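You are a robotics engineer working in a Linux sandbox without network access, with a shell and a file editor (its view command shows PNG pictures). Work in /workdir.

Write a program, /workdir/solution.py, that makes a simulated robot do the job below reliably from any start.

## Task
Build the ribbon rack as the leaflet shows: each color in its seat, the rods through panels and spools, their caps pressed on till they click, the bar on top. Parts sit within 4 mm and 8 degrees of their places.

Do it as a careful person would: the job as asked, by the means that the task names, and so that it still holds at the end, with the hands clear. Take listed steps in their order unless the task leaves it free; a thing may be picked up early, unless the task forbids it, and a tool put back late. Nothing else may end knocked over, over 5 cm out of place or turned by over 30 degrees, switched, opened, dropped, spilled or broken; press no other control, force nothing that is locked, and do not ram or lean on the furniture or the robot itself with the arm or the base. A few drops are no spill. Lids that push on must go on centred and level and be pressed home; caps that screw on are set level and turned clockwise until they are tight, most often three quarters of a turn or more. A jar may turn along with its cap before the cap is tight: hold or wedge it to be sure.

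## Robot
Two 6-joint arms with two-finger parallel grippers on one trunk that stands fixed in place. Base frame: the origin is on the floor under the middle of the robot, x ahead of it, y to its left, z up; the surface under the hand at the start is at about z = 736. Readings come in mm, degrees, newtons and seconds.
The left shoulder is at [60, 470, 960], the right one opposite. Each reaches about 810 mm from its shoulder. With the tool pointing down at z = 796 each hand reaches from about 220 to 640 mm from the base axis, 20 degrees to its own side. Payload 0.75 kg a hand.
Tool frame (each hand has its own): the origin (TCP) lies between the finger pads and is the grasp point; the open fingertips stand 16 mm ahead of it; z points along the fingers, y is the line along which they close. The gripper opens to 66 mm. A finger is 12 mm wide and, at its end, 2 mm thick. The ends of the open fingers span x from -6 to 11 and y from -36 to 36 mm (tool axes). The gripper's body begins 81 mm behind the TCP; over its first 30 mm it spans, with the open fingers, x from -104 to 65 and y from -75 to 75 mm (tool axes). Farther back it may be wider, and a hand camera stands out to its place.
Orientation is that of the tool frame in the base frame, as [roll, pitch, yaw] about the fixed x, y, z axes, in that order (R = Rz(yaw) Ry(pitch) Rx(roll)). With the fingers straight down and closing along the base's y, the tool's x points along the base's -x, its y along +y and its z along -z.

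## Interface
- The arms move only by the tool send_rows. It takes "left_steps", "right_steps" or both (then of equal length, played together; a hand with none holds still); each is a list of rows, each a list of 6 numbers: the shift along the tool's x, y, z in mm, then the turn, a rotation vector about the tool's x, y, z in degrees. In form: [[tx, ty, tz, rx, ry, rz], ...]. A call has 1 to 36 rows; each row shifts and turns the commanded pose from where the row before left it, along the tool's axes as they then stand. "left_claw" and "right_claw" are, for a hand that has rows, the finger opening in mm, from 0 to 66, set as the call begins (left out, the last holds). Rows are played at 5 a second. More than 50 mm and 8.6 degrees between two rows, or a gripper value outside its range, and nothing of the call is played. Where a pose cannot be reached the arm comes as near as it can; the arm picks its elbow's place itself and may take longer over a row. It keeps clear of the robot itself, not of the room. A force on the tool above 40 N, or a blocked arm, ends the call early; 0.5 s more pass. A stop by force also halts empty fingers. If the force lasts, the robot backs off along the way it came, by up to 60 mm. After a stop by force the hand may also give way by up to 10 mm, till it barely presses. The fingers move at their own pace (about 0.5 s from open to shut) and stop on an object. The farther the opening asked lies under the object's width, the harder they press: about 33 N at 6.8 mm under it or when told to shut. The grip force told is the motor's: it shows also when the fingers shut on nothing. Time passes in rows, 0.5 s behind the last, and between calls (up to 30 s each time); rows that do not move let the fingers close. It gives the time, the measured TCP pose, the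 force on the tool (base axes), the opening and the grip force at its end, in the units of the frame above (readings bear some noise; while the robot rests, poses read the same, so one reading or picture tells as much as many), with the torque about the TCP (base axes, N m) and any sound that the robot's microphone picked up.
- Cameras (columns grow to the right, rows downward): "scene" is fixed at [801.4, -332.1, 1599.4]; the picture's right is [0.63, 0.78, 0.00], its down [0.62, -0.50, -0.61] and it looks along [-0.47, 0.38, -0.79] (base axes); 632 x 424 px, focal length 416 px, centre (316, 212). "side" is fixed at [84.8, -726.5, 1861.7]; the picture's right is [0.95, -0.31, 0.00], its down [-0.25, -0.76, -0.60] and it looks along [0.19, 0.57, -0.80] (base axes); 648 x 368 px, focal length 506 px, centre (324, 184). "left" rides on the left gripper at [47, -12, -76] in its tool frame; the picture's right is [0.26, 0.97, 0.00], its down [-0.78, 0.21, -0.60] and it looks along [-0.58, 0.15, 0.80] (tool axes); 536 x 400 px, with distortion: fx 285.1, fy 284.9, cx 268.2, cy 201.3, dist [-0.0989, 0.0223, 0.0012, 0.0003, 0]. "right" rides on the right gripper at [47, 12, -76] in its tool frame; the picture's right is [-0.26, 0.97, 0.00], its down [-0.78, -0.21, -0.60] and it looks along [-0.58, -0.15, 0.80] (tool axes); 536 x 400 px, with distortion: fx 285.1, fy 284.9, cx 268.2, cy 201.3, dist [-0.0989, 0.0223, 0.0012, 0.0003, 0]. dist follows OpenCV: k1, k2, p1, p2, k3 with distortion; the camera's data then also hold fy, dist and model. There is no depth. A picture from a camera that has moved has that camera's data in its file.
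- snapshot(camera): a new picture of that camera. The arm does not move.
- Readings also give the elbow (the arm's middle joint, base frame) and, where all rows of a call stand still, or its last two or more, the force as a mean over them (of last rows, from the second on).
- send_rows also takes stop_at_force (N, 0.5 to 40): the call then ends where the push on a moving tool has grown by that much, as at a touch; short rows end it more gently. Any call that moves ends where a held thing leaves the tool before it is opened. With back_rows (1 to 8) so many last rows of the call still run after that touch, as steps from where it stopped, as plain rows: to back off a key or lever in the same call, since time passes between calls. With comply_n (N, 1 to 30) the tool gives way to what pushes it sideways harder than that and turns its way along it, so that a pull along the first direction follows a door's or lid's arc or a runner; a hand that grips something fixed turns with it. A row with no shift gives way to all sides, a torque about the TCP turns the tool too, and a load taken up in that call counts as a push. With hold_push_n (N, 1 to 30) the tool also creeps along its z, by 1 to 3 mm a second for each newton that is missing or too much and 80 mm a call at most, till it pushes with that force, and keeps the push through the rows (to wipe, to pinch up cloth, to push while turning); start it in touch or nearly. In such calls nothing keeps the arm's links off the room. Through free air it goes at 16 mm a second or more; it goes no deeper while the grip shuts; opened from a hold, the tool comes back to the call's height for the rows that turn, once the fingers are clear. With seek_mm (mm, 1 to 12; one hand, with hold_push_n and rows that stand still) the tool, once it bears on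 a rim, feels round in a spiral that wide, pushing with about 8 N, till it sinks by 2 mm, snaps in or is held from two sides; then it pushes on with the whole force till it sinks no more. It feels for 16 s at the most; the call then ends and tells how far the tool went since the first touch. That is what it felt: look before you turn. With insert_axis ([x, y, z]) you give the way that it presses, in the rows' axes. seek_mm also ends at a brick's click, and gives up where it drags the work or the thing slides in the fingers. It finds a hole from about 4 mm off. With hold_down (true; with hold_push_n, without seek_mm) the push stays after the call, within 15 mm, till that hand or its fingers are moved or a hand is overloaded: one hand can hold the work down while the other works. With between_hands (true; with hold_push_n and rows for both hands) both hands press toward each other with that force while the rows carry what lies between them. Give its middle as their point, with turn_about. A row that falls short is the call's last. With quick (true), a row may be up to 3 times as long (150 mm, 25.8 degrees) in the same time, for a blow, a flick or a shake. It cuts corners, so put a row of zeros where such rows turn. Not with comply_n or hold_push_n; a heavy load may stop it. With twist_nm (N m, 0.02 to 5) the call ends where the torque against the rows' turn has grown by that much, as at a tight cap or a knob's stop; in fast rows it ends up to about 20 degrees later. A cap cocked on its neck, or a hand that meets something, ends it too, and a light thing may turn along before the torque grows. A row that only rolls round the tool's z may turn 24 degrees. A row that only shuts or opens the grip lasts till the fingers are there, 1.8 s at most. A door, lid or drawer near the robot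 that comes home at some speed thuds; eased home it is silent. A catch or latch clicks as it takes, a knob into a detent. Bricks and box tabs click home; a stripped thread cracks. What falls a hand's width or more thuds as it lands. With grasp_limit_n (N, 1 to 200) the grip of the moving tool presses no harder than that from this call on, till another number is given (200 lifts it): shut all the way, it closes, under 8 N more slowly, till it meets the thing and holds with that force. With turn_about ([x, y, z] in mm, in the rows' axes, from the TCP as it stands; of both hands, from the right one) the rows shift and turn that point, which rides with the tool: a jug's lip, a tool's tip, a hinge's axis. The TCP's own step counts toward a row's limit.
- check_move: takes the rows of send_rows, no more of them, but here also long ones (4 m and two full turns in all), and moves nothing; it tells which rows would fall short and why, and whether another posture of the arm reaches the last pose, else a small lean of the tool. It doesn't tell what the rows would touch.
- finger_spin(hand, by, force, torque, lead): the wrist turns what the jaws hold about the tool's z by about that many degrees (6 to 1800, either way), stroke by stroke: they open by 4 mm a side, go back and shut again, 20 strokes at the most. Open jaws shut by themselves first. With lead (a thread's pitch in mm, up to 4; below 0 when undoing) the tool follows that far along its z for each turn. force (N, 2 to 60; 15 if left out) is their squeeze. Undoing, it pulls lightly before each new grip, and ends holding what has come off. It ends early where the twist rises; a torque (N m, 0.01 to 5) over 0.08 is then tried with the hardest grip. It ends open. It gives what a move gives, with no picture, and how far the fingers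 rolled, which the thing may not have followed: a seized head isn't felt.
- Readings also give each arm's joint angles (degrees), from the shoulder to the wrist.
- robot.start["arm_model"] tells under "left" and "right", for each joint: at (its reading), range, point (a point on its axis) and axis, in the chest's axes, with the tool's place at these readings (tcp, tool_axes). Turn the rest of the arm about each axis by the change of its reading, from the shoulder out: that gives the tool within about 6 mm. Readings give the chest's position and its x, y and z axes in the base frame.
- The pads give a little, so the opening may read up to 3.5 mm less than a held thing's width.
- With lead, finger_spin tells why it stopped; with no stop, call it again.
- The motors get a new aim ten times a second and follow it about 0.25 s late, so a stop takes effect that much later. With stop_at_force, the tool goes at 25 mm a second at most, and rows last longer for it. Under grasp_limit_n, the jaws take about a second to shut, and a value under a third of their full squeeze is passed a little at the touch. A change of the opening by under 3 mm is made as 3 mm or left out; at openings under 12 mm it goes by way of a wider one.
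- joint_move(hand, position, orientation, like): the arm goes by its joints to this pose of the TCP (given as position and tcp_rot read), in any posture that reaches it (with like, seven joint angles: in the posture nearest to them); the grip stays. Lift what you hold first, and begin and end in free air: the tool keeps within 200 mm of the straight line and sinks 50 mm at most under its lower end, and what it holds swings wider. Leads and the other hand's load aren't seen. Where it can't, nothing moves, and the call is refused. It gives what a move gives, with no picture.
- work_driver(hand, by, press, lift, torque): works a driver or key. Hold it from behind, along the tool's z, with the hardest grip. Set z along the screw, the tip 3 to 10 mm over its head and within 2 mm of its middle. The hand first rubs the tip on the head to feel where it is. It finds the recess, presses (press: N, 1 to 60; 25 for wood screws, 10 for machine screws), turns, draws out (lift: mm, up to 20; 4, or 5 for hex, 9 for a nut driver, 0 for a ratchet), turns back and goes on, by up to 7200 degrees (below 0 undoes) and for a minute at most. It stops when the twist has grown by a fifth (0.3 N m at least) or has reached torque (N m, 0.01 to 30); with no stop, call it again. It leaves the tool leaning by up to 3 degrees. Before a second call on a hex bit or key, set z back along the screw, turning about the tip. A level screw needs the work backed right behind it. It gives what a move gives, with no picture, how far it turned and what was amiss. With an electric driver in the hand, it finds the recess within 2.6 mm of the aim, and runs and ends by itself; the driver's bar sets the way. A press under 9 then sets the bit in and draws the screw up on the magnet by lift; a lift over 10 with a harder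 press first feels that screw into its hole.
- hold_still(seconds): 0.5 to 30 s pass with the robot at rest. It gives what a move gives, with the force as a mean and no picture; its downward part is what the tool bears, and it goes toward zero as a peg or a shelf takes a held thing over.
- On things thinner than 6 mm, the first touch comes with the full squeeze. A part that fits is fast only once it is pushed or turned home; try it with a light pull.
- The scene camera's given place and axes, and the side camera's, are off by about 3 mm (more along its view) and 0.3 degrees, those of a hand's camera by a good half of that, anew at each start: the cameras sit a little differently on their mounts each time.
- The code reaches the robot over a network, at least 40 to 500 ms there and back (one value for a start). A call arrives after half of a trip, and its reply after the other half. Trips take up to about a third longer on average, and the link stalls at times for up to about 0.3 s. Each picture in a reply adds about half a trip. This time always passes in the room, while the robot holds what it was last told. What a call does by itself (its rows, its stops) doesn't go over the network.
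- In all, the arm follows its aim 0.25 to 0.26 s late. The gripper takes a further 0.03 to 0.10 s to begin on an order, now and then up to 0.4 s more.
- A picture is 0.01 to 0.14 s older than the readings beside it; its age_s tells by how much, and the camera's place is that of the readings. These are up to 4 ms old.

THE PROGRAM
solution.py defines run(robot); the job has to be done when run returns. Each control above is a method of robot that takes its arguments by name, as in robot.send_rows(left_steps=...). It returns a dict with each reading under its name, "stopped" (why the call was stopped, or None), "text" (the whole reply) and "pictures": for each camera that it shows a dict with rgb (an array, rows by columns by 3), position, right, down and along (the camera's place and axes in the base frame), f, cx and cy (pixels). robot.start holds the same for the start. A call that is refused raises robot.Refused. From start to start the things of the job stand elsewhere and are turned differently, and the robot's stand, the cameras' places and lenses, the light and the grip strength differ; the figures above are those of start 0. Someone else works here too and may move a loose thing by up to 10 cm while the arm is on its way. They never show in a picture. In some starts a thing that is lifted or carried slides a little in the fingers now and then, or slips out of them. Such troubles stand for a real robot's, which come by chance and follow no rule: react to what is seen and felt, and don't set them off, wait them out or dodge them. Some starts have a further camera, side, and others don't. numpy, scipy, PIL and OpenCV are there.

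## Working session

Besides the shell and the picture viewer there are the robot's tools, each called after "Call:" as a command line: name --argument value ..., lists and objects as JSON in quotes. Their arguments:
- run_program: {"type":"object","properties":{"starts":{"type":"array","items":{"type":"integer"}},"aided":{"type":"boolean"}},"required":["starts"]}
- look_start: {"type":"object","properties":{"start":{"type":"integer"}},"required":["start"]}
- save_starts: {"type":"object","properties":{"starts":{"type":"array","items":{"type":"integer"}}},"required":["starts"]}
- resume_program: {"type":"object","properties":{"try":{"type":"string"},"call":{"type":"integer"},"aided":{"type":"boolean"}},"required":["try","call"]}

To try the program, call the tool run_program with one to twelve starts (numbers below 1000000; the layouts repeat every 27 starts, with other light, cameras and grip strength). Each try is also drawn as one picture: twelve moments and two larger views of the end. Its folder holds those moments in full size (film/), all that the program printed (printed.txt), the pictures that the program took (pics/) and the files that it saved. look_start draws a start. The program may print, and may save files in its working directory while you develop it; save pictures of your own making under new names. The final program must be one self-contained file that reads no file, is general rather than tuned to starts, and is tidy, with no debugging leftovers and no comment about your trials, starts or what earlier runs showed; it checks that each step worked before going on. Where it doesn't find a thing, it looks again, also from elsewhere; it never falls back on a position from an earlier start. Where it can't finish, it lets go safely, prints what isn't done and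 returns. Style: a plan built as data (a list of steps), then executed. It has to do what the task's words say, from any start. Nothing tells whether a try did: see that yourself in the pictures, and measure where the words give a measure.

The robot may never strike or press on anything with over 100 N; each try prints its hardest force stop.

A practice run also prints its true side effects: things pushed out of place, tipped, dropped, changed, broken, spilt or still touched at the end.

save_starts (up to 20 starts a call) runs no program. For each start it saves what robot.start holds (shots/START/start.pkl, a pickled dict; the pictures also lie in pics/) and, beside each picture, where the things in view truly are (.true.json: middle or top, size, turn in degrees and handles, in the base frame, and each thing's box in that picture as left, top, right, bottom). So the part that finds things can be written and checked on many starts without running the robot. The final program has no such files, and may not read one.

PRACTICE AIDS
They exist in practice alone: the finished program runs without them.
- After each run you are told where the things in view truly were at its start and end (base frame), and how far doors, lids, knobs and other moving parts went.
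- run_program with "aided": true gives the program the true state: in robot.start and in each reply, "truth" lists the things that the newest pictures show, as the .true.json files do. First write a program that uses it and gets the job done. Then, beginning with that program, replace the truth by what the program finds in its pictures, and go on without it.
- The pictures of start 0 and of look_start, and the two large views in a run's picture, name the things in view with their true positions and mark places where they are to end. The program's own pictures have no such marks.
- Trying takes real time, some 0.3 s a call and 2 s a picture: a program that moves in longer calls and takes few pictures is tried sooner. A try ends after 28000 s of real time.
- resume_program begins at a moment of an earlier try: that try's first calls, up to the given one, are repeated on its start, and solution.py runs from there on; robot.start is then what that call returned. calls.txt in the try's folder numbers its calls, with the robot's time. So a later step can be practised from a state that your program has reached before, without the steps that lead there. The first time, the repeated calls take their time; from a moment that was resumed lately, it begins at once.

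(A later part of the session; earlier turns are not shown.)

```bash
cd /workdir/dev; cat src/82_choose.py
```

```text
# ---------------------------------------------------------------------------------------------------
# Choosing hands and grips

# A part's pose in a holder, the direction from which it goes in there, over what length it is guided, at which
# distances from home its way in is checked, which hands may bring it, and a cost for resting there loosely.
Seat = collections.namedtuple("Seat", "pose way entry stages holder hands risk", defaults=[(-0.5,), "base", HANDS, 0])
# The tool's pose on the part before the fingers shut (aim) and after (grip), and the part's pose in the holder.
Transfer = collections.namedtuple("Transfer", "cost hand aim grip seat goal")
MOST_LEAN, STOPOVER_COST, LET_GO = 72 * DEG, 2.5, 10.0
TABLE_RISK = dict(cap=3, base=3, bar=0)  # the kinds of parts that can wait on the bare table
AWKWARD, HANDY, HANDY_SPOT, MEETING_POINT = 12.0, 3.2, (410, 110), (400, 0, 160)
BETWEEN_ROWS = [Seat(shift(x, 0, PLATE_TOP + TENON_LENGTH) @ turn(Z, 90 * DEG), Z, 45, (12, -1), risk=1.5)
                for x in (-25, 0, 25)]


class Chooser(Mover):
    """Finds out which hand can bring a part to its seat, and with which grip."""

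    setbacks = 0  # in the step at hand; after one, other grips and stopovers get a chance

    def way_of(self, seat):
        return self.world.pose(seat.holder)[:3, :3] @ seat.way

    def hold_costs(self, hand, name, tools, way_out, width, opening):
        """For each tool pose on a part: the cost of being there, and of leaving with the part or without it."""
        lean = np.arccos(np.clip(-tools[..., 2, 2], -1, 1))
        costs, upright = np.full(lean.shape, np.inf), lean < MOST_LEAN
        if upright.any():
            tools = tools[upright]
            passed = np.array([tools, tools @ shift(z=-25), tools @ shift(z=-HOVER), shift(*way_out) @ tools])
            strains = strain(hand, passed)
            effort = (lean[upright] / (60 * DEG)) ** 2 + strains[0] + 0.4 * strains.max(0)
            for poses, gap in zip([tools, *passed], (width - 3, opening, opening, WIDE_OPEN, width - 3)):
                fair = np.flatnonzero(np.isfinite(effort))
                room = self.room(hand, poses[fair], hand_balls(gap), (name, other(hand)))
                brushing = np.select([room > 0.5, room > -2], [0, 7 - 3 * room], np.inf)
                effort[fair] += (np.maximum(0, 4.5 - room) / 3) ** 2 + brushing
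            costs[upright] = effort
        return costs

    def taking_costs(self, hand, name, handling):
        """Tool poses on a part that lead to each of its grips (one column a grip), and what they cost."""
        turns = np.vstack(ROLLS[:, None] @ ENDS) if name == "bar" else handling.symmetries
        aims = turns[:, None] @ handling.grips
        tools = self.world.pose(name) @ aims
        return aims, self.hold_costs(hand, name, tools, LIFT * Z, handling.width, handling.opening)

    def best_hold(self, hands, name, handling):
        """Which of the hands takes hold of a part the most easily, and the tool's pose on the part."""
        aims, costs = map(np.array, zip(*(self.taking_costs(hand, name, handling) for hand in hands)))
        best = np.unravel_index(np.argmin(costs + handling.grip_costs), costs.shape)
        note("hold", costs[best], best)
        if np.isinf(costs[best]):
            raise Trouble(f"the {name} is out of reach")
        return hands[best[0]], aims[best]

    def putting_costs(self, hand, name, seat, grips, opening=None):
        """The cost of putting a part into a seat, for each of its symmetries and each of those grips."""
        handling = HANDLING[kind_of(name)]
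        released = self.world.pose(seat.holder) @ shift(*max(0, seat.stages[-1]) * seat.way) @ seat.pose
        tools = released @ handling.symmetries[:, None] @ grips
        way_out = self.way_of(seat) * (seat.entry + STAND_OFF)
        return (self.hold_costs(hand, name, tools, way_out, handling.width, opening or handling.width + LET_GO)
                + (0 if hand in seat.hands else np.inf))

    def is_free(self, name, place, margin):
        """Whether a thing would stay so far from all others in that place, its holder apart."""
        world, balls = self.world, part_balls(SHAPES[name], place.pose)
        others = [(SHAPES[thing], world.pose(thing)) for thing in world.things() if thing not in (name, place.holder)]
        return clearance(world.pose(place.holder)[None], balls, others, 0)[0] > margin

    def table_places(self, name, spots, headings, risk=0):
        """Places on the bare table where a thing fits."""
        for spot, angle in itertools.product(np.reshape(spots, (-1, 2)), headings):
            pose = shift(*spot) @ turn(Z, angle * DEG) @ RESTING[kind_of(name)][0]
            place = Seat(pose, Z, 20, (-2,), "table", risk=risk)
            if np.sum(self.bareness[spots_under(name, pose)] < 0) < 4 and self.is_free(name, place, 6):
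                yield place

    def stopovers(self, name):
        """Free places where a part can wait to be taken anew."""
        kind = kind_of(name)
        places = [seat for part, seat in SEATS.items() if kind_of(part) == kind and part != name and seat.way[2]]
        places += [Seat(pose, Z, TENON_LENGTH, holder=holder) for holder, parts in PACKING.items()
                   for part, pose in parts.items() if kind_of(part) == kind]
        if kind == "panel":
            places += BETWEEN_ROWS
        if kind in TABLE_RISK:
            places += self.table_places(name, grid((300, -120), (520, 150), 52), (-135, -90, -45), TABLE_RISK[kind])
        return [place for place in places if self.world.lineage(place.holder) and self.is_free(name, place, 1)]

    def choose(self, name, seat):
        """The best transfer of a part to a seat; or to a stopover, if no one grip serves well at both ends."""
        handling, holder = HANDLING[kind_of(name)], self.world.parent[name]
        whims = functools.partial(np.random.default_rng(self.setbacks).uniform, 0, min(self.setbacks, 3) / 2)
        if holder in HANDS:
            grips, grip_costs = self.world.pose(holder, name)[None], 0
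            here = {holder: (grips[None], np.zeros((1, 1)))}
        else:
            grips, grip_costs = handling.grips, handling.grip_costs + whims(len(handling.grips))
            here = {hand: self.taking_costs(hand, name, handling) for hand in HANDS}

        def transfer(hand, place, onward=0):
            (aims, taking), putting = here[hand], self.putting_costs(hand, name, place, grips)
            costs = taking.min(0) + putting.min(0) + grip_costs + onward
            best = costs.argmin()
            return Transfer(costs[best], hand, aims[taking[:, best].argmin(), best], grips[best], place,
                            place.pose @ handling.symmetries[putting[:, best].argmin()])

        def by_grip(place, opening=None):
            return np.array([self.putting_costs(hand, name, place, handling.grips, opening).min(0) for hand in HANDS])

        choices, finish = [transfer(hand, seat) for hand in here], by_grip(seat)
        if min(choice.cost for choice in choices) > np.min(finish + handling.grip_costs) + STOPOVER_COST:
            places = self.stopovers(name)
            there = np.reshape([by_grip(place, handling.opening) for place in places], (-1, *finish.shape))
            tolls = STOPOVER_COST + whims(len(places)) + [place.risk for place in places]
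            for _ in range(3):
                onward = np.min(there + handling.grip_costs + finish, (1, 2)) + tolls
                finish = np.minimum(finish, np.min(there + onward[:, None, None], 0, initial=np.inf))
            choices += [transfer(hand, place, cost) for place, cost in zip(places, onward) if np.isfinite(cost)
                        for hand in here if np.isfinite(here[hand][1].min())]
            if holder in HANDS:  # a part that has turned in the fingers may have to be let go a little short
                choices += [transfer(holder, place._replace(stages=(gap,)), cost + 2 * gap)
                            for place, cost in zip(places, onward) for gap in (3, 6, 9, 13)]
        return min(choices, key=lambda choice: choice.cost)

    def choose_of_twins(self, name, seat):
        """Like choose, but the part trades names with its twin if that one is easier to get."""
        transfer, twin = self.choose(name, seat), name.replace("first", "second")
        if twin != name and self.world.parent[name] == self.world.parent.get(twin) != "base":
            rival = self.choose(twin, seat)
            if rival.cost < transfer.cost:
                self.world.swap(name, twin)
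                return rival
        return transfer

    def meeting(self, giver, name):
        """The tool's pose in which a hand holds a part out, and the pose on the part in which the other takes it."""
        handling, grip = HANDLING[kind_of(name)], self.world.pose(giver, name)
        aims = (handling.symmetries[:, None] @ handling.grips).reshape(-1, 4, 4)
        room = clearance(aims, hand_balls(WIDE_OPEN), [(HAND_BULK, grip)], -np.inf)
        angles = np.array(list(itertools.product(range(0, 360, 30), (30, 45, 60), range(0, 360, 45)))) * DEG
        offers = np.array([self.world.pose("table") @ shift(*MEETING_POINT) @ turn(Z, yaw) @ turn(Y, np.pi - lean)
                           @ turn(Z, roll) for yaw, lean, roll in angles])[:, None]
        costs = np.tile(handling.grip_costs, len(handling.symmetries)) + ((40 - room) / 15) ** 2
        for hand, tools in ((giver, offers), (other(giver), offers @ inverse(grip) @ aims)):
            from_own_side = tools[..., :3, 2] @ unit(SIDE[hand] * Y - Z)
            costs = costs + strain(hand, tools) + strain(hand, tools @ shift(z=-HOVER)) - 6 * from_own_side
        offer, aim = np.unravel_index(costs.argmin(), costs.shape)
        note("meeting", costs.min() + 12, room[aim], angles[offer] / DEG, aims[aim][:3, 2], aims[aim][:3, 3])
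        return offers[offer, 0], aims[aim]

    def imagined(self):
        """A copy to try things out on."""
        trial = copy.copy(self)
        trial.world = self.world.copy()
        return trial

    def awkwardness(self, pose):
        """How hard it would be to put in panels, rods and caps with the base in that pose on the table."""
        trial, cost = self.imagined(), 0
        trial.world.put("base", "table", pose, SEATED)
        for name, seat in SEATS.items():
            if kind_of(name) == "panel":
                cost += max(0, trial.choose_of_twins(name, seat).cost - AWKWARD)
            trial.world.put(name, "base", seat.pose, SEATED)
            if len(seat.hands) == 1 and np.isfinite(cost):
                handling = HANDLING[kind_of(name)]
                cost += np.min(trial.putting_costs(*seat.hands, name, seat, handling.grips) + handling.grip_costs)
        return cost

    def handy_place(self):
        """The free place for the base that is the easiest to bring it to and to work at, after its cost."""
        spots = sorted(grid((340, -150), (530, 290), 8).reshape(-1, 2),
                       key=lambda spot: np.linalg.norm((spot - HANDY_SPOT) / (2, 3)))
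        least, best = np.inf, None
        for place in itertools.islice(self.table_places("base", spots, (-98, -110, -86)), 70):
            cost = self.awkwardness(place.pose) + self.choose("base", place).cost
            if cost < least:
                least, best = cost, place
            if least < HANDY:
                break
        return least, best
```

```bash
cd /workdir/dev; cat src/85_build.py
```

```text
# ---------------------------------------------------------------------------------------------------
# The steps of the job

# Per kind of part: its points that enter a seat first, how truly they have to come (along the seat's axes),
# and the view from which the other hand has to watch, if any.
Fitting = collections.namedtuple("Fitting", "points tolerance view", defaults=[None])
FITTING = dict(
    base=Fitting([(0, 0, 0)], (3, 3, 2)),
    spool=Fitting([(0, -14, -18), (0, 14, -18)], (0.9, 1.5, 2)),
    panel=Fitting([(0, -25, -TENON_LENGTH), (0, 25, -TENON_LENGTH)], (0.6, 0.65, 1.8), (0, 35, 130)),
    rod=Fitting([(ROD_LENGTH, 0, 0)], (2, 1, 1)),
    cap=Fitting([(-CAP_LENGTH / 2, 0, 0)], (2, 0.8, 0.8)),
    bar=Fitting([(-PANEL_X, 0, 0), (PANEL_X, 0, 0)], (0.8, 0.6, 1.8), (80, 30, 130)))
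PRESSES, RUB_DOWN, RUB_ALONG = (0, 4, 8, 12, 16, 20, 24, 28), 2.0, 3.0  # N
PANEL_ROCKING = 8.0  # how far the panels' tops go along with the bar before it slides on them
IN_PLACE = play(3, 6)
ATTEMPTS = 8


def off_axis(name, pose, seat):
    """The angle by which a part is turned from the nearest of its symmetric poses in a seat."""
    turned = inverse(pose) @ seat.pose @ HANDLING[kind_of(name)].symmetries
    return Rotation.from_matrix(turned[:, :3, :3]).magnitude().min()


def nudge(name, seat, attempt, distance, drift):
    """A small motion in the holder's axes for a part that has caught: a shift, or a tilt if it is far in."""
    aside = 0.35 * attempt ** 0.8 * turn(seat.way, 2.4 * attempt)[:3, 1] * FITTING[kind_of(name)].tolerance
    depth = seat.entry - distance
    if depth < 40:
        return shift(*aside - drift)
    pivot = shift(*seat.pose[:3, 3] - seat.way * depth / 4)
    return pivot @ from_step(np.r_[0, 0, 0, np.cross(3 * aside / depth, seat.way)]) @ inverse(pivot)


class Builder(Chooser):
    """Carries out the steps of the plan."""

    def find_missing(self):
        """Looks for all things whose place is not known."""
        missing = [name for name in SEARCH_ORDER if name not in self.world.parent]
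        if missing:
            self.search(missing, if_seen=[] if self.bareness.any() else ["printer"])
        if self.world.parent["base"] == "table" and self.world.pose("base")[1, 0] > 0:
            self.world.hand_over("base", "table", turn(Z, np.pi))

    def offset(self, name, seat):
        """How far a part is from a seat, in the holder's axes."""
        return self.world.pose(name, seat.holder)[:3, 3] - seat.pose[:3, 3]

    def distance(self, name, seat):
        """How far a part still has to go into a seat; for the bar, its higher end."""
        raised = PANEL_X * abs(self.world.pose(name)[2, 0]) if name == "bar" else 0
        return self.offset(name, seat) @ seat.way + raised

    def is_seated(self, name, seat):
        return (self.world.parent.get(name) == seat.holder
                and max(np.linalg.norm(self.offset(name, seat)), self.distance(name, seat)) < IN_PLACE[0]
                and off_axis(name, self.world.local[name], seat) < IN_PLACE[3])

    def is_threaded(self, name, seat):
        """Whether a rod, a cap or the bar is partway in, so that lifting it would take a panel along."""
        return (kind_of(name) in ("rod", "cap", "bar") and seat.holder == "base"
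                and self.distance(name, seat) < seat.entry - 3 * seat.way[2]
                and np.linalg.norm(np.cross(self.offset(name, seat), seat.way)) < 7)

    def grips(self, hand, name):
        return -5 < self.world.opening[hand] - handling_for(name, self.world.pose(hand, name)).width < 3

    def grasp(self, hand, name, aim):
        """Shuts the fingers on a part, with the tool at that pose on it."""
        world, handling = self.world, handling_for(name, aim)
        self.travel(hand, world.pose(name) @ aim @ shift(z=-HOVER))
        self.insist(self.look(hand, name), name, play(0, 0), play(4, 8))
        way = -(world.pose(name) @ aim)[:3, 2]
        self.approach(hand, world.pose(name) @ aim @ shift(z=-18), way, claw=handling.opening)
        self.look(hand, name)
        self.align(hand, world.pose(name) @ aim, way, np.eye(4), [(3, 0, 10)], (1.3, 1, 1.3))
        self.set_claw(hand, 0)
        note("grasp", name, world.opening[hand], self.reply[f"{hand}_grip_force"])
        if not self.grips(hand, name):
            raise Trouble(f"the {name} is not between the fingers")

    def take(self, name, seat, transfer):
        """Takes hold of a part, and lifts it unless it is threaded into its seat."""
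        world, hand, holder = self.world, transfer.hand, self.world.parent[name]
        self.park(other(hand))
        self.grasp(hand, name, transfer.aim)
        tool, place, threaded = world.pose(hand), world.local[name], self.is_threaded(name, seat)
        world.put(name, hand, inverse(transfer.grip), free_play(name, play(1.5, 2.5)))
        world.jostle(holder, 1.5)
        try:
            if not threaded:
                self.slide(hand, shift(z=LIFT) @ tool, 1.5 * SLOW)
            self.look(hand, holder)
        except Trouble:  # the part sticks, or the holder has come along: set it down again
            self.slide(hand, tool, SLOW, touching=True)
            world.put(name, holder, place, free_play(name, play(2, 4)))
            raise
        note("in hand", step_between(inverse(transfer.grip), world.local[name]) / play(1, 1))

    def raise_if_fallen(self, name, seat):
        """A part that has fallen over is lifted as it lies, and passed to the other hand for its usual grip."""
        world = self.world
        if world.parent[name] not in HANDS and has_fallen(name, world.pose(name)[2, :3]):
            hand, aim = self.best_hold(HANDS, name, FALLEN_HANDLING[kind_of(name)])
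            self.take(name, seat, Transfer(0, hand, aim, aim, seat, seat.pose))
        giver = world.parent[name]
        if giver in HANDS and has_fallen(name, -world.pose(giver, name)[:3, 2]):
            tool, aim = self.meeting(giver, name)
            self.travel(giver, tool)
            self.look(giver)
            self.grasp(other(giver), name, aim)
            world.put(name, other(giver), inverse(aim), play(1.5, 2.5))
            self.open_and_leave(giver)
            self.park(giver)
            self.look(other(giver))

    def pick(self, name, seat):
        """Sees to it that a hand holds the part. Tells where it is to go."""
        self.raise_if_fallen(name, seat)
        transfer = self.choose_of_twins(name, seat)
        note("choice", transfer.cost, transfer.hand, transfer.seat.holder, transfer.seat.pose[:3, 3], "lean", np.arccos(np.clip(-transfer.grip[2, 2], -1, 1)) / DEG)
        if np.isinf(transfer.cost):
            raise Trouble(f"the {name} is out of reach")
        if self.world.parent[name] not in HANDS:
            self.take(name, seat, transfer)
        return transfer

    def tool_at(self, name, transfer, distance, nudged=np.eye(4)):
        """The tool's pose that has the part so far before its seat."""
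        return (self.world.pose(transfer.seat.holder) @ nudged @ shift(*distance * transfer.seat.way) @ transfer.goal
                @ self.world.pose(transfer.hand, name))

    def rub_in(self, name, transfer, stroke):
        """Presses the bar down and pushes it to and fro, so that both its notches find the panels."""
        down, along = -RUB_DOWN * Z, RUB_ALONG * self.world.pose(transfer.seat.holder)[:3, 0]
        for side in (1, -1, 1, 0):
            self.slide(transfer.hand, self.tool_at(name, transfer, 0, shift(side * stroke)), SLOW / 2, touching=True,
                       push=(down, abs(side) * down + side * along))
            note(" rub", side, self.offset(name, transfer.seat))

    def lead_in(self, name, transfer):
        """Lines the held part up with its seat and moves it in. Where it catches, it comes again a little aside."""
        world, hand, seat, fitting = self.world, transfer.hand, transfer.seat, FITTING[kind_of(name)]
        tool_at, way = functools.partial(self.tool_at, name, transfer), self.way_of(seat)
        outside, unturned = tool_at(seat.entry + STAND_OFF), inverse(transfer.goal) @ seat.pose
        to_holder = inverse(world.pose(seat.holder))
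        if not self.is_threaded(name, seat):
            self.travel(hand, shift(z=12) @ outside)
        watched = (fitting.view and seat.holder != "table"
                   and self.watch(other(hand), world.pose(name)[:3, 3] - 20 * Z, fitting.view))

        def distance_seen():
            if watched:
                self.look(other(hand), seat.holder, name)
            sight = self.look(hand, seat.holder)
            if kind_of(name) == "rod" and self.distance(name, seat) > seat.entry + 15:
                self.fit_sweep(sight, name, play(0, 12 * Y), play(0.7, 0.7), world.pose(hand, name) @ PADS)
            if not self.grips(hand, name):
                raise Trouble(f"the {name} has slipped out of the fingers")
            if np.any(np.array(gap_between(world.pose(hand, name), transfer.grip)) > (7, 10 * DEG)):
                raise Trouble(f"the {name} has slid in the fingers")
            return self.distance(name, seat)

        try:
            distance, drift = distance_seen(), np.zeros(3)
            for attempt in range(8):
                nudged = nudge(name, seat, attempt, distance, drift)
                if distance > seat.entry - min(12, seat.entry / 3):
                    self.approach(hand, tool_at(seat.entry + 8), way)
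                    distance = distance_seen()
                    self.align(hand, tool_at(seat.entry + 2.5, nudged), way, world.local[name] @ unturned, *fitting[:2])
                for stage in [stage for stage in seat.stages if stage < min(distance, seat.entry)]:
                    self.slide(hand, tool_at(stage, nudged), SLOW if stage < 20 else 2 * SLOW, touching=True)
                    if name == "bar" and seat.holder == "base" and stage < 0:
                        self.rub_in(name, transfer, PANEL_ROCKING + 4 if attempt else 2)
                    world.jostle(seat.holder, 1.5)
                    world.loosen(name, free_play(name, play(0.4, 0.3 if kind_of(name) == "rod" else 0.8)))
                    distance = distance_seen()
                    note(" stage", stage, self.offset(name, seat), step_between(seat.pose, world.pose(name, seat.holder) @ inverse(transfer.goal) @ seat.pose)[3:] / DEG)
                    if distance > stage + (12 if seat.holder == "table" else 3.5):
                        break
                    nudged = np.eye(4) if kind_of(name) == "rod" else nudged
                else:
                    return
                miss = apply(world.pose(name, seat.holder) @ unturned - seat.pose, fitting.points).mean(0)
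                drift = 0.8 * drift + 0.5 * np.clip(miss - miss @ seat.way * seat.way, -1.5, 1.5)
                note("CAUGHT", name, distance, miss, drift)
                self.slide(hand, tool_at(self.offset(name, seat) @ seat.way + 8), touching=True)
            raise Trouble(f"the {name} does not go in")
        except Trouble:  # back along the way in, so that the hand is free to rise
            if self.grips(hand, name):
                length = max(0, (outside - world.pose(hand))[:3, 3] @ way)
                if name != "bar" or length < STAND_OFF + 5:
                    self.slide(hand, shift(*length * way) @ world.pose(hand), touching=True)
                if (outside - world.pose(hand))[:3, 3] @ way > 2 * HELD_UP:  # it sticks: leave it rather than drag all
                    world.put(name, seat.holder, to_holder @ world.pose(name), free_play(name, play(3, 3)))
            raise

    def open_and_leave(self, hand):
        self.set_claw(hand, min(WIDE_OPEN, self.world.opening[hand] + LET_GO + 1))
        self.slide(hand, self.world.pose(hand) @ shift(z=-HOVER))
        self.set_claw(hand, WIDE_OPEN)

    def inspect(self, hand, name):
        """Looks where a part has come to rest."""
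        world, holder = self.world, self.world.parent[name]
        threaded = kind_of(name) == "rod" and holder == "base"
        sight = self.look(hand, holder)
        before = world.local[name]
        if threaded:
            self.fit_sweep(sight, name, play(25 * X, 0), play((1.5, 1.4, 0.6), 0))
            self.insist(sight, name, play(0, 0.2), play((4, 2, 1), 0.3))
        else:
            self.insist(sight, name, play(1.2, 2), play(6, 12))
        note("seated", name, (world.local[name] - before)[:3, 3], gap_between(world.local[name], before)[1] / DEG, sight.edge_match(world, [name])[:2], sight.colour_match(world, [name]))

    def let_go(self, name, transfer):
        self.world.put(name, transfer.seat.holder, transfer.goal, play(0, 0))
        self.world.jostle(transfer.seat.holder, 0.7)
        self.open_and_leave(transfer.hand)
        if not self.clicked:
            self.inspect(transfer.hand, name)
        if name == "bar" and transfer.seat.holder == "base":  # a raised end shows best from the side
            self.inspect(other(transfer.hand), name)

    def squeeze(self, aims, forces, way):
        """Takes both hands from one aim (joint readings) to another while their push on each other changes evenly."""
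        rows = {}
        for hand in HANDS:
            torques = np.outer(np.linspace(*forces, 6), self.torques(hand, self.world.joints[hand], -SIDE[hand] * way))
            start, *path = np.linspace(aims[0][hand], aims[1][hand], 6)
            rows[hand] = self.drives[hand].rows(start, path, torques)
        self.send(rows)

    def press_together(self, name, transfer, rod):
        """Presses the cap in the right hand ever harder against the rod in the left, till it clicks or a grip gives."""
        world, way = self.world, self.way_of(transfer.seat)
        tools = dict(left=shift(*way * np.clip(-self.offset(rod, SEATS[rod]) @ X, 0, 4)) @ world.pose("left"),
                     right=self.tool_at(name, transfer, 0))
        home = {hand: world.readings_for(hand, tools[hand]) for hand in HANDS}
        aims = [dict(world.joints), home]
        with contextlib.suppress(Trouble):  # a stop ends the press, and takes the push off by itself
            for forces in itertools.pairwise(PRESSES):
                self.squeeze(aims[-2:], forces, way)
                for hand in HANDS:
                    note("squeeze", forces, hand, self.world.pose(hand, "base")[:3, 3], (home[hand] - self.world.joints[hand]) / DEG, self.reply[f"{hand}_ft_force"], self.world.opening[hand])
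                aims.append({hand: aims[-1][hand] + 0.5 * (home[hand] - world.joints[hand]) for hand in HANDS})
                past_home = sum(SIDE[hand] * (tools[hand] - world.pose(hand))[:3, 3] @ way for hand in HANDS)
                note("past", forces[1], past_home)
                if self.clicked or past_home > 7:
                    break
            self.squeeze([aims[-2], dict(world.joints)], (forces[1], 0), way)
        world.jostle("base", 3)

    def make_handy(self, name):
        """Moves the base if the hands cannot work at both its ends; first the bar, if that makes room for it."""
        world, without_bar = self.world, self.imagined()
        present = self.awkwardness(world.local[name]) if world.parent[name] == "table" else np.inf
        if present < AWKWARD:
            return True
        without_bar.world.forget("bar")
        (cost, place), (least, wanted) = self.handy_place(), without_bar.handy_place()
        note("handy", present, cost, place and place.pose[:2, 3], least, wanted and wanted.pose[:2, 3])
        if least + STOPOVER_COST < cost or world.parent["bar"] in HANDS:
            aside = [stop for stop in self.stopovers("bar") if gap_between(wanted.pose, stop.pose)[0] > 220]
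            if aside:
                name, cost, place = "bar", least, min(aside, key=lambda stop: self.choose("bar", stop).cost)
        if cost + STOPOVER_COST >= present:
            return True
        self.set_in(name, place)
        world.forget(name)
        return False

    def set_in(self, name, seat):
        """Moves a part to its seat, or one stop nearer to it. True once it is seen there."""
        if self.is_seated(name, seat):
            cost, hand, aim, *_ = self.choose(name, seat)
            if np.isfinite(cost):
                self.travel(hand, self.world.pose(name) @ aim @ shift(z=-HOVER))
                self.inspect(hand, name)
        else:
            transfer = self.pick(name, seat)
            self.lead_in(name, transfer)
            self.let_go(name, transfer)
        return self.is_seated(name, seat)

    def press_on(self, name, seat, rod):
        """Like set_in, for a cap: the left hand holds the rod against the push. True once the cap has clicked."""
        if self.clicked:
            return True
        transfer = self.pick(name, seat)
        if transfer.seat is seat:
            self.grasp("left", rod, self.best_hold(["left"], rod, HANDLING["rod"])[1])
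            self.world.jostle("base", 1.5)
            self.lead_in(name, transfer)
            self.press_together(name, transfer, rod)
            self.let_go(name, transfer)
            self.open_and_leave("left")
        else:
            self.lead_in(name, transfer)
            self.let_go(name, transfer)
        return self.clicked

    def lay_down(self, hand, name):
        """Lowers a part onto the bare table, however it lies in the fingers, and lets it go."""
        world = self.world
        balls = np.vstack([hand_balls(WIDE_OPEN), part_balls(SHAPES[name], world.pose(name, hand))])
        upright = shift(z=np.max(balls[:, 2] + balls[:, 3]) + 2) @ turn(Y, np.pi)
        tools = np.array([world.pose("table") @ shift(*spot) @ upright for spot in TABLE_SPOTS])
        cluttered = KDTree(TABLE_SPOTS[self.bareness <= 0]).query(TABLE_SPOTS)[0] < 50
        costs = (strain(hand, tools) + np.linalg.norm(TABLE_SPOTS[:, :2] - HANDY_SPOT, axis=1) / 50
                 + 50 * cluttered + 100 * (self.room(hand, tools, balls) < 1))
        self.travel(hand, shift(z=STAND_OFF) @ tools[costs.argmin()])
        self.slide(hand, tools[costs.argmin()], SLOW, touching=True)
        world.forget(name)
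        self.open_and_leave(hand)

    def stand_clear(self):
        """Puts down what the hands hold, and takes them out of the way."""
        for hand in HANDS:
            for name in self.world.things(hand):
                transfers = [self.choose(name, place) for place in self.stopovers(name)]
                transfer = min(transfers, key=lambda transfer: transfer.cost, default=None)
                with contextlib.suppress(Trouble):
                    if transfer and np.isfinite(transfer.cost):
                        self.lead_in(name, transfer)
                        self.let_go(name, transfer)
            with contextlib.suppress(Trouble):
                for name in self.world.things(hand):
                    self.lay_down(hand, name)
            with contextlib.suppress(Trouble):
                self.park(hand)

    def recover(self, part):
        """Gets both hands into free air. What they no longer hold, or a part on the table, is to be found anew."""
        world = self.world
        world.waver()
        if world.parent.get(part) == "table":
            world.forget(part)
        for hand in HANDS:
            for name in world.things(hand):
                if not self.grips(hand, name):
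                    world.forget(name)
            with contextlib.suppress(Trouble):
                if not world.things(hand):
                    self.open_and_leave(hand)

    def carry_out(self, action, name, *details):
        """Works at a step of the plan till it is done."""
        self.setbacks, self.clicked = 0, False
        for _ in range(ATTEMPTS):
            try:
                self.find_missing()
                if getattr(self, action)(name, *details):
                    return
            except Trouble as trouble:
                print(f"Trouble with the {name}: {trouble}")
                note("TROUBLE", trouble)
                self.setbacks += 1
                self.recover(name)
        raise Trouble(f"the {name} is not in its place after {ATTEMPTS} attempts")
```

```bash
cd /workdir/dev; cat src/75_body.py src/80_moves.py src/90_plan.py
```

```text
HELD_UP = 11.0  # how far short a hand never falls in free air
BASE_WEIGHT = 3.0  # the other parts are too light to matter


class Body:
    """The robot's arms and cameras, and the world that their readings keep up to date."""

    def __init__(self, robot):
        self.robot, self.world, self.clicked = robot, World(), False
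        self.cameras = [camera for camera in CAMERAS if camera in robot.start["pictures"]]
        self.bareness = np.zeros(len(TABLE_SPOTS))  # above 0 where nothing unknown stands
        self._read(robot.start)
        self.drives = {hand: Drive(hand, self.world.joints[hand]) for hand in HANDS}
        for camera in self.cameras:
            sight = Sight(camera, Picture(robot.start["pictures"][camera]))
            if camera in HANDS:
                mount = inverse(self.world.pose(camera)) @ sight.picture.told_pose
                self.world.put(sight.frame, camera, mount, play((1.8, 1.8, 2.6), 0.2))
                sight.fit(self.world, [camera])
            else:
                self.world.put(sight.frame, None, sight.picture.told_pose, play((3, 3, 6), 0.35))

    def _listen(self, reply):
        self.clicked |= any(sound in str(reply.get("heard")) for sound in ("snap", "click"))
        return reply

    def _read(self, reply):
        self.reply = self._listen(reply)
        for hand in HANDS:
            pose = shift(*reply[f"{hand}_position"])
            pose[:3, :3] = Rotation.from_euler("xyz", reply[f"{hand}_tcp_rot"], degrees=True).as_matrix()
            joints = np.delete(reply[f"{hand}_joint angles"], 2) * DEG
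            slopes = (adjoint(inverse(pose)) @ joint_twists(hand, joints))[:3]
            joints += np.linalg.pinv(slopes) @ step_between(tool_pose(hand, joints), pose)[:3]
            self.world.read_arm(hand, joints, reply[f"{hand}_gripper_width"])

    def snapshot(self, camera):
        return Sight(camera, Picture(self._listen(self.robot.snapshot(camera=camera))["pictures"][camera]))

    def send(self, rows, **claws):
        """Plays the rows of one hand or of both."""
        count = max(map(len, rows.values()))
        for first in range(0, count, MOST_ROWS):
            steps = {f"{hand}_steps": (own + [STILL] * (count - len(own)))[first:first + MOST_ROWS]
                     for hand, own in rows.items()}
            try:
                self._read(self.robot.send_rows(**steps, **{f"{hand}_claw": float(claws[hand]) for hand in claws}))
                fault = self.reply["stopped"] or ("out of reach" if "out of reach" in self.reply["text"] else None)
            except self.robot.Refused as refusal:
                fault = refusal
            if fault:
                for hand in rows:
                    self.drives[hand].lose_track(self.world.joints[hand])
                raise Trouble(f"a move was cut short: {fault}")

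    def torques(self, hand, readings, force):
        """The joints' torques in N m by which the fingertips exert a force."""
        joints = self.world.true_joints(hand, readings)
        moment = np.cross(apply(tool_pose(hand, joints), 10 * Z), force)
        return joint_twists(hand, joints).T @ np.r_[force, moment] / 1000

    def follow(self, hand, waypoints, pace, claw=None, touching=False, push=np.zeros((2, 3))):
        """Moves through joint readings, with a push that changes evenly from one force to another."""
        drive, start = self.drives[hand], self.world.joints[hand]
        path, load = paced(hand, [start, *waypoints], pace), BASE_WEIGHT * Z * ("base" in self.world.things(hand))
        forces = load + np.linspace(*push, len(path) + 1)
        torques = [self.torques(hand, joints, force) for joints, force in zip((start, *path), forces)]
        self.send({hand: drive.rows(start, path, torques)}, **({} if claw is None else {hand: claw}))
        began, aimed, ended = (tool_pose(hand, joints)[:3, 3]
                               for joints in (start, waypoints[-1], self.world.joints[hand]))
        if not touching and np.linalg.norm(aimed - ended) > HELD_UP:
            self.send({hand: drive.rows(self.world.joints[hand], [self.world.joints[hand]])})
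            raise Trouble(f"something holds the {hand} hand up")
        if not touching or (np.linalg.norm(aimed - began) > 30 and (aimed - ended) @ unit(aimed - began) < 2):
            drive.learn(start, self.world.joints[hand])

    def set_claw(self, hand, opening):
        self.send({hand: [STILL] * 4}, **{hand: opening})

    def regain_track(self, hand):
        """In free air: sets the commanded pose to a known one, from which rows can be reckoned."""
        drive = self.drives[hand]
        if not drive.exact:
            angles = Rotation.from_matrix(drive.command[:3, :3]).as_euler("xyz", degrees=True)
            with contextlib.suppress(self.robot.Refused):
                self._read(self.robot.joint_move(hand=hand, position=drive.command[:3, 3].tolist(),
                                                 orientation=angles.tolist(), like=self.reply[f"{hand}_joint angles"]))
                drive.exact = True


# ---------------------------------------------------------------------------------------------------
# Moving and looking

FAST, STEADY, SLOW = 32.0, 12.0, 4.0  # mm a row
HOVER, LIFT, STAND_OFF = 60.0, 45.0, 30.0  # before a part that is taken, over its holder, before its seat
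RUN_UP, LEAST_RUN, WIDE_OPEN = 16.0, 0.4 * DEG, 66.0
WELL_MATCHED, EVIDENT, HALF_MATCHED, UNMATCHED, CLEARLY_BETTER = 0.75, 0.55, 0.48, 0.22, 0.18
PADS = shift(z=10)  # where the fingers hold a part
SLIDE, FAR_SLIDE = play((4, 0.5, 4), (3, 8, 3)), play((11, 0.3, 11), (1, 13, 1))  # between the pads
LOOKOUTS = [(280, 200, 20, -12), (280, 280, -40, -12), (280, 360, 0, -12), (300, 450, 50, -5), (340, 200, -30, 0),
            (400, 330, -35, 0), (330, 560, 30, -12), (440, 380, -15, -10)]  # x, y outward, turn outward, lean
PARKING = (300, 440, 0, 0)
SEARCH_ORDER = ["stand", "second tray", "base", "cradle", "first tray", "bar",
                *(part for parts in PACKING.values() for part in parts)]
CONVINCING = collections.defaultdict(lambda: 0.35, stand=0.5, base=0.55, rack=0.37, cradle=0.5, bar=0.42, panel=1.0)
RESTING = collections.defaultdict(
    lambda: [np.eye(4)],
    spool=[shift(z=23), shift(z=11.1) @ turn(Y, 90 * DEG)],
    cap=[shift(z=11), shift(z=8.5) @ turn(Y, 90 * DEG), shift(z=8.5) @ turn(Y, -90 * DEG)],
    rod=[shift(z=11) @ turn(Y, 2.4 * DEG)],
    panel=[shift(z=TENON_LENGTH), shift(z=5) @ turn(Y, 90 * DEG), shift(z=22) @ turn(Y, 50 * DEG)],
    bar=[np.eye(4), shift(z=6) @ turn(X, 90 * DEG)])


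def lookout(hand, x, y, yaw, lean):
    return shift(x, -SIDE[hand] * y, 1060) @ turn(Z, -SIDE[hand] * yaw * DEG) @ turn(Y, np.pi - lean * DEG)


def other(hand):
    return HANDS[hand == "left"]


class Mover(Body):
    """Brings hands, and what they hold, to where they are wanted, by sight."""

    def room(self, hand, tools, balls, without=()):
        """How far spheres that ride on the tool stay from everything else, for each tool pose."""
        world = self.world
        obstacles = [(SHAPES[name], world.pose(name)) for name in world.things()
                     if not {hand, *without} & set(world.lineage(name))] + [(PLATFORM, np.eye(4))]
        if other(hand) not in without:
            obstacles += [(HAND_BULK, world.pose(other(hand))),
                          (FOREARM_BULK, link_frames(other(hand), world.joints[other(hand)])[0][2])]
        return clearance(tools, balls, obstacles, world.pose("table")[2, 3])

    def _line(self, hand, start, goal):
        step = step_between(start, goal)
        count = 1 + int(np.linalg.norm(step[:3]) / 10)
        low, high = JOINT_RANGE[0] - 4 * DEG, JOINT_RANGE[1] + 4 * DEG
        return [np.clip(self.world.readings_for(hand, start @ from_step(step * share)), low, high)
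                for share in np.arange(1, count + 1) / count]

    def slide(self, hand, goal, pace=STEADY, **how):
        """Moves the tool along a straight line."""
        self.follow(hand, self._line(hand, self.world.pose(hand), goal), pace, **how)

    def travel(self, hand, goal):
        """Swings the tool to a pose in free air, as high as it takes to pass over everything. Empty fingers open."""
        world, start = self.world, self.world.pose(hand)
        load = world.things(hand)
        balls = np.vstack([hand_balls(world.opening[hand] if load else WIDE_OPEN)]
                          + [part_balls(SHAPES[name], world.pose(name, hand)) for name in load])
        routes = []
        for height in world.pose("table")[2, 3] + np.arange(80 if load else 130, 330, 25):
            up, over = (shift(z=max(0, height - pose[2, 3])) @ pose for pose in (start, goal))
            rise, fall = self._line(hand, start, up), self._line(hand, over, over) + self._line(hand, over, goal)
            swing = list(np.linspace(rise[-1], fall[0], 24))
            tools = np.array([tool_pose(hand, world.true_joints(hand, joints)) for joints in swing])
            routes.append((self.room(hand, tools, balls).min(), rise + swing + fall))
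            if routes[-1][0] > 22:
                break
        self.regain_track(hand)
        for name in load:
            world.loosen(name, free_play(name, play(1, 1.5)))
        self.follow(hand, max(routes, key=lambda route: route[0])[1], FAST, None if load else WIDE_OPEN)

    def park(self, hand):
        if gap_between(self.world.pose(hand), lookout(hand, *PARKING))[0] > 50:
            self.travel(hand, lookout(hand, *PARKING))

    def approach(self, hand, goal, way, **how):
        """Comes to a tool pose from one side, by a run-up in which every joint turns and so takes up its friction."""
        end = self.world.readings_for(hand, goal)
        run = end - self.world.readings_for(hand, shift(*RUN_UP * way) @ goal)
        run = np.where(run < -LEAST_RUN / 5, -1, 1) * np.maximum(np.abs(run), LEAST_RUN)
        self.follow(hand, [end - run, end], STEADY, **how)

    def align(self, hand, goal, way, frame, points, tolerance):
        """Approaches a tool pose till some points, given in a frame that rides on the tool, are where it wants them."""
        blocked = 0
        for attempt in range(6):
            self.approach(hand, goal, way)
            miss = apply(inverse(goal @ frame) @ self.world.pose(hand) @ frame, points) - points
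            note("  align", np.abs(miss).max(0), miss.mean(0))
            if np.all(np.abs(miss) < np.multiply(tolerance, 1 + attempt / 5)):
                return
            blocked += np.abs(miss).max() > 4.5
            if blocked == 3:
                raise Trouble(f"something is in the {hand} hand's way")

    def insist(self, sight, name, small, large):
        """Fits a thing, allowing for a small motion or else for a large one. If neither will do, it is lost."""
        best = near = sight.tried_fit(self.world, name, free_play(name, small))
        if near.match < WELL_MATCHED and near.in_view > 0.1:
            unsure = self.world.copy()
            if name in PACKING:
                unsure.waver()
            far = sight.tried_fit(unsure, name, free_play(name, large))
            if far.match > max(near.match, UNMATCHED) + CLEARLY_BETTER and far.evidence > 1.3 * near.evidence:
                best = far
        note("   pursue", name, np.array([near.match, best.match]), best.in_view, step_between(self.world.pose(name, sight.frame), best.world.pose(name, sight.frame)) / play(1, 1))
        # The bar's long edges match anywhere along them.
        misleading = name == "bar" and (near.match < HALF_MATCHED or sight.bar_shift(best.world) > 7)
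        if best.match > UNMATCHED and not misleading:
            self.world.become(best.world)
        elif best.in_view > 0.2:
            self.world.forget(name)
            raise Trouble(f"the {name} is not where it was")

    def fit_evident(self, sight, names):
        """Fits those of the things that stand on the table and that the picture shows beyond doubt."""
        for name in names:
            if self.world.parent[name] == "table":
                fit = sight.tried_fit(self.world, name, play(0, 0))
                if fit.match > EVIDENT and fit.in_view > min(0.7, self.world.doubt(name, sight.frame) / 30):
                    self.world.become(fit.world)

    def fit_held(self, sight, name):
        """Fits a held part. The worse it matches, the farther it is sought along the fingers' faces."""
        hand = self.world.parent[name]
        pads = self.world.pose(hand, name) @ PADS
        best = near = sight.tried_fit(self.world, name, play(0.15, 0.2), pads)
        poor_view = near.in_view < 0.1 or (name == "bar" and sight.frame == f"{hand} camera")
        for number, spread in enumerate([SLIDE, FAR_SLIDE] + [SLIDE] * 20):
            if poor_view or best.match > (WELL_MATCHED if number < 2 else UNMATCHED + CLEARLY_BETTER):
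                break
            far = sight.tried_fit(self.world, name, spread, pads, sight.random.normal(0, FAR_SLIDE) * (number >= 2))
            if far.match > max(best.match, max(near.match, UNMATCHED) + CLEARLY_BETTER):
                best = far
        note("   pursue", name, np.array([near.match, best.match, number]), best.in_view, step_between(self.world.pose(name, sight.frame), best.world.pose(name, sight.frame)) / play(1, 1))
        if best.match > (HALF_MATCHED if poor_view else UNMATCHED):
            self.world.become(best.world)

    def fit_sweep(self, sight, name, most, spread, about=np.eye(4)):
        """Fits a part anew from many poses, up to a step (in the axes of a pose) to either side."""
        shares = np.linspace(-1, 1, 21)
        fits = [sight.tried_fit(self.world, name, spread, about, share * most) for share in shares]
        best = np.argmax([fit.match for fit in fits] - 0.05 * np.abs(shares))
        note("   sweep", np.array([fit.match for fit in fits]), step_between(self.world.local[name], fits[best].world.local[name]) / play(1, 1))
        self.world.become(fits[best].world)

    def look(self, hand, *focus):
        """Corrects the world by a hand's picture: first what the hand holds, then the focus, then the rest."""
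        sight, world = self.snapshot(hand), self.world
        main = dict.fromkeys(world.lineage(name)[-2] for name in (*world.things(hand), *focus) if name != "table")
        for name in main:
            if world.parent[name] in HANDS:
                self.fit_held(sight, name)
            else:
                self.insist(sight, name, play(0, 0), play((8, 8, 0), (0, 0, 5)) if name in PACKING else play(8, 15))
        self.fit_evident(sight, [name for name in world.things() if name not in main])
        return sight

    def watch(self, hand, point, best_view):
        """Brings an empty hand to where its camera has a good view of a point. False if there is no such place.

        A view is given by its turn from the hand's own side toward the robot's, its lean and its distance.
        """
        views = np.array(list(itertools.product(range(-60, 91, 15), range(5, 66, 10), range(130, 260, 30))))
        tools = np.array([shift(*point) @ turn(Z, (90 - side) * SIDE[hand] * DEG) @ turn(Y, np.pi - lean * DEG)
                          @ shift(0.35 * distance, 0, -distance) for side, lean, distance in views])
        costs = strain(hand, tools) + np.sum(((views - best_view) / (50, 30, 100)) ** 2, 1)
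        costs[self.room(hand, tools, hand_balls(WIDE_OPEN)) < 35] = np.inf
        note("watch", views[costs.argmin()], costs.min())
        if np.isfinite(costs.min()):
            self.travel(hand, tools[costs.argmin()])
        return np.isfinite(costs.min())

    def rummage(self, sights, name, guesses):
        """Varies guesses at a part that may lie on other things. Gives the best, after its rating in two pictures."""
        shape, random = SHAPES[name], np.random.default_rng(0)
        others = [(SHAPES[thing], self.world.pose(thing, "table")) for thing in self.world.things()]

        def rated(guess):
            fits = [(sight.edge_match(guess, [name]), sight.colour_match(guess, [name])[0]) for sight in sights]
            qualities = sorted(edges.match * colours * min(1, 1.5 * edges.in_view) for edges, colours in fits)
            sunk = -clearance(guess.pose(name, "table")[None], np.insert(shape.corners, 3, 0, axis=1), others, 0)[0]
            return np.mean(qualities[-2:]) - 0.02 * max(0, sunk - 4) * (guess.parent[name] == "table"), guess

        pool = sorted(map(rated, guesses), key=lambda entry: -entry[0])
        for sight in sights * (240 // len(sights)):
            if pool[0][0] > 0.65:
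                break
            pose = pool[int(random.exponential(3)) % len(pool)][1].pose(name, "table")
            middle, eye = apply(pose, shape.corners.mean(0)), self.world.pose(random.choice(sights).frame, "table")
            moved = unit(eye[:3, 3] - middle) * max(random.normal(0, 15), 5 - middle[2]) + random.normal(0, (6, 6, 0))
            turned = turn(random.choice([Z, *pose[:3, :3].T]), random.standard_cauchy() * 20 * DEG)
            varied = shift(*middle + moved) @ turned @ shift(*-middle) @ pose
            guess = sight.supposing(self.world, name, varied, propped=True)
            sight.fit(guess, [name])
            pool = sorted([*pool, rated(guess)], key=lambda entry: -entry[0])
        note("rummage", name, pool[0][0], len(pool), pool[0][1].pose(name)[:3, 3], pool[0][1].pose(name)[2, :3])
        return pool[0]

    def spot(self, sights, name, strictness):
        """Puts a thing into the world if the pictures show it."""
        world, odds = self.world, np.ones(len(TABLE_SPOTS))
        homes = [(holder, parts[name]) for holder, parts in PACKING.items() if name in parts]
        astray = name in SEATS and name in world.local
        if astray:  # likely near where it was, unless it rolls, and not on the clutter
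            homes.append(("base", SEATS[name].pose))
            away = np.linalg.norm((TABLE_SPOTS - world.local[name][:3, 3])[:, :2], axis=1)
            odds = np.clip(1.8 - away / 150, 0.6 if kind_of(name) in ROUND else 0.3, 1) / (1 + (self.bareness < 0))
        restings = RESTING[kind_of(name)][:None if astray else 1]
        guesses = [(sight.judge(guess, name), guess, sight) for sight in sights
                   for guess in sight.guesses(world, name, restings, homes, odds)]
        quality, found, source = max(guesses, key=lambda guess: guess[0], default=(0, None, None))
        note("search", name, strictness, np.round(sorted(g[0] for g in guesses)[::-1][:6], 2), source and source.frame)
        rating = 0
        if astray and guesses:
            (rating, found), source = self.rummage(sights, name, [guess for _, guess, _ in guesses]), None
        kind = "rack" if name == "base" and "base" in world.parent.values() else kind_of(name)
        if rating > 0.5 or quality > strictness * CONVINCING[kind]:
            world.become(found)
            self.bareness[spots_under(name, world.pose(name, "table")) & (name in PACKING)] = np.inf
            for sight in sights:
                if sight is not source:
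                    self.fit_evident(sight, [name])

    def search(self, names, if_seen=()):
        """Finds things on the table, looking from one lookout after the other."""
        world = self.world
        for number, place in enumerate(LOOKOUTS):
            for hand in HANDS:
                self.travel(hand, lookout(hand, *place))
            sights = [self.snapshot(camera) for camera in reversed(self.cameras)]
            for sight in sights:
                self.fit_evident(sight, world.things())
            for name in (*names, *if_seen):
                if not world.lineage(name):
                    self.spot(sights, name, min(1, 1.2 - number / 12))
            self.bareness += sum(sight.bareness(world) for sight in sights[-len(HANDS):])
            if all(world.lineage(name) for name in names) and (number >= 2 or not if_seen):
                return
        raise Trouble("cannot find the " + ", ".join(name for name in names if not world.lineage(name)))


# ---------------------------------------------------------------------------------------------------
# The plan, in the leaflet's order. In the base, x runs to the right and y to the back.

def spool_row(y, *colours):
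    return [("set_in", f"{colour} spool", Seat(shift((number - 2) * SEAT_PITCH, y, AXIS_Z), Z, DIVIDER_HEIGHT))
            for number, colour in enumerate(colours)]


def panel_seat(x):
    return Seat(shift(x, 0, PANEL_Z), Z, TENON_LENGTH, (9, -0.5))


def rod_seat(y):
    return Seat(shift(-PANEL_X - 5, y, AXIS_Z), -X, ROD_LENGTH, (155, 110, 65, 28, 8, -0.5), hands=["left"])


def cap_seat(y):
    return Seat(shift(CAP_X, y, AXIS_Z), X, CAP_BORE, (1,), hands=["right"])


PLAN = [
    ("make_handy", "base"),
    *spool_row(ROW_Y, "purple", "pink", "teal", "brown", "black"),
    *spool_row(-ROW_Y, "red", "orange", "yellow", "green", "blue"),
    ("set_in", "first panel", panel_seat(-PANEL_X)),
    ("set_in", "second panel", panel_seat(PANEL_X)),
    ("set_in", "first rod", rod_seat(ROW_Y)),
    ("set_in", "second rod", rod_seat(-ROW_Y)),
    ("press_on", "first cap", cap_seat(ROW_Y), "first rod"),
    ("press_on", "second cap", cap_seat(-ROW_Y), "second rod"),
    ("set_in", "bar", Seat(shift(z=PANEL_Z + NOTCH_Z - BAR_NOTCH), Z, PANEL_TOP - NOTCH_Z + BAR_NOTCH, (8, -0.5)))]
SEATS = {name: details[0] for _, name, *details in PLAN if details}


def run(robot):
    builder = Builder(robot)
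    for number, step in enumerate(PLAN):
        try:
            builder.carry_out(*step)
        except Trouble as trouble:
            print(f"Giving up: {trouble}. Not in place: " + ", ".join(name for _, name, *_ in PLAN[number:]))
            break
    else:
        print("The rack is built.")
    builder.stand_clear()
```

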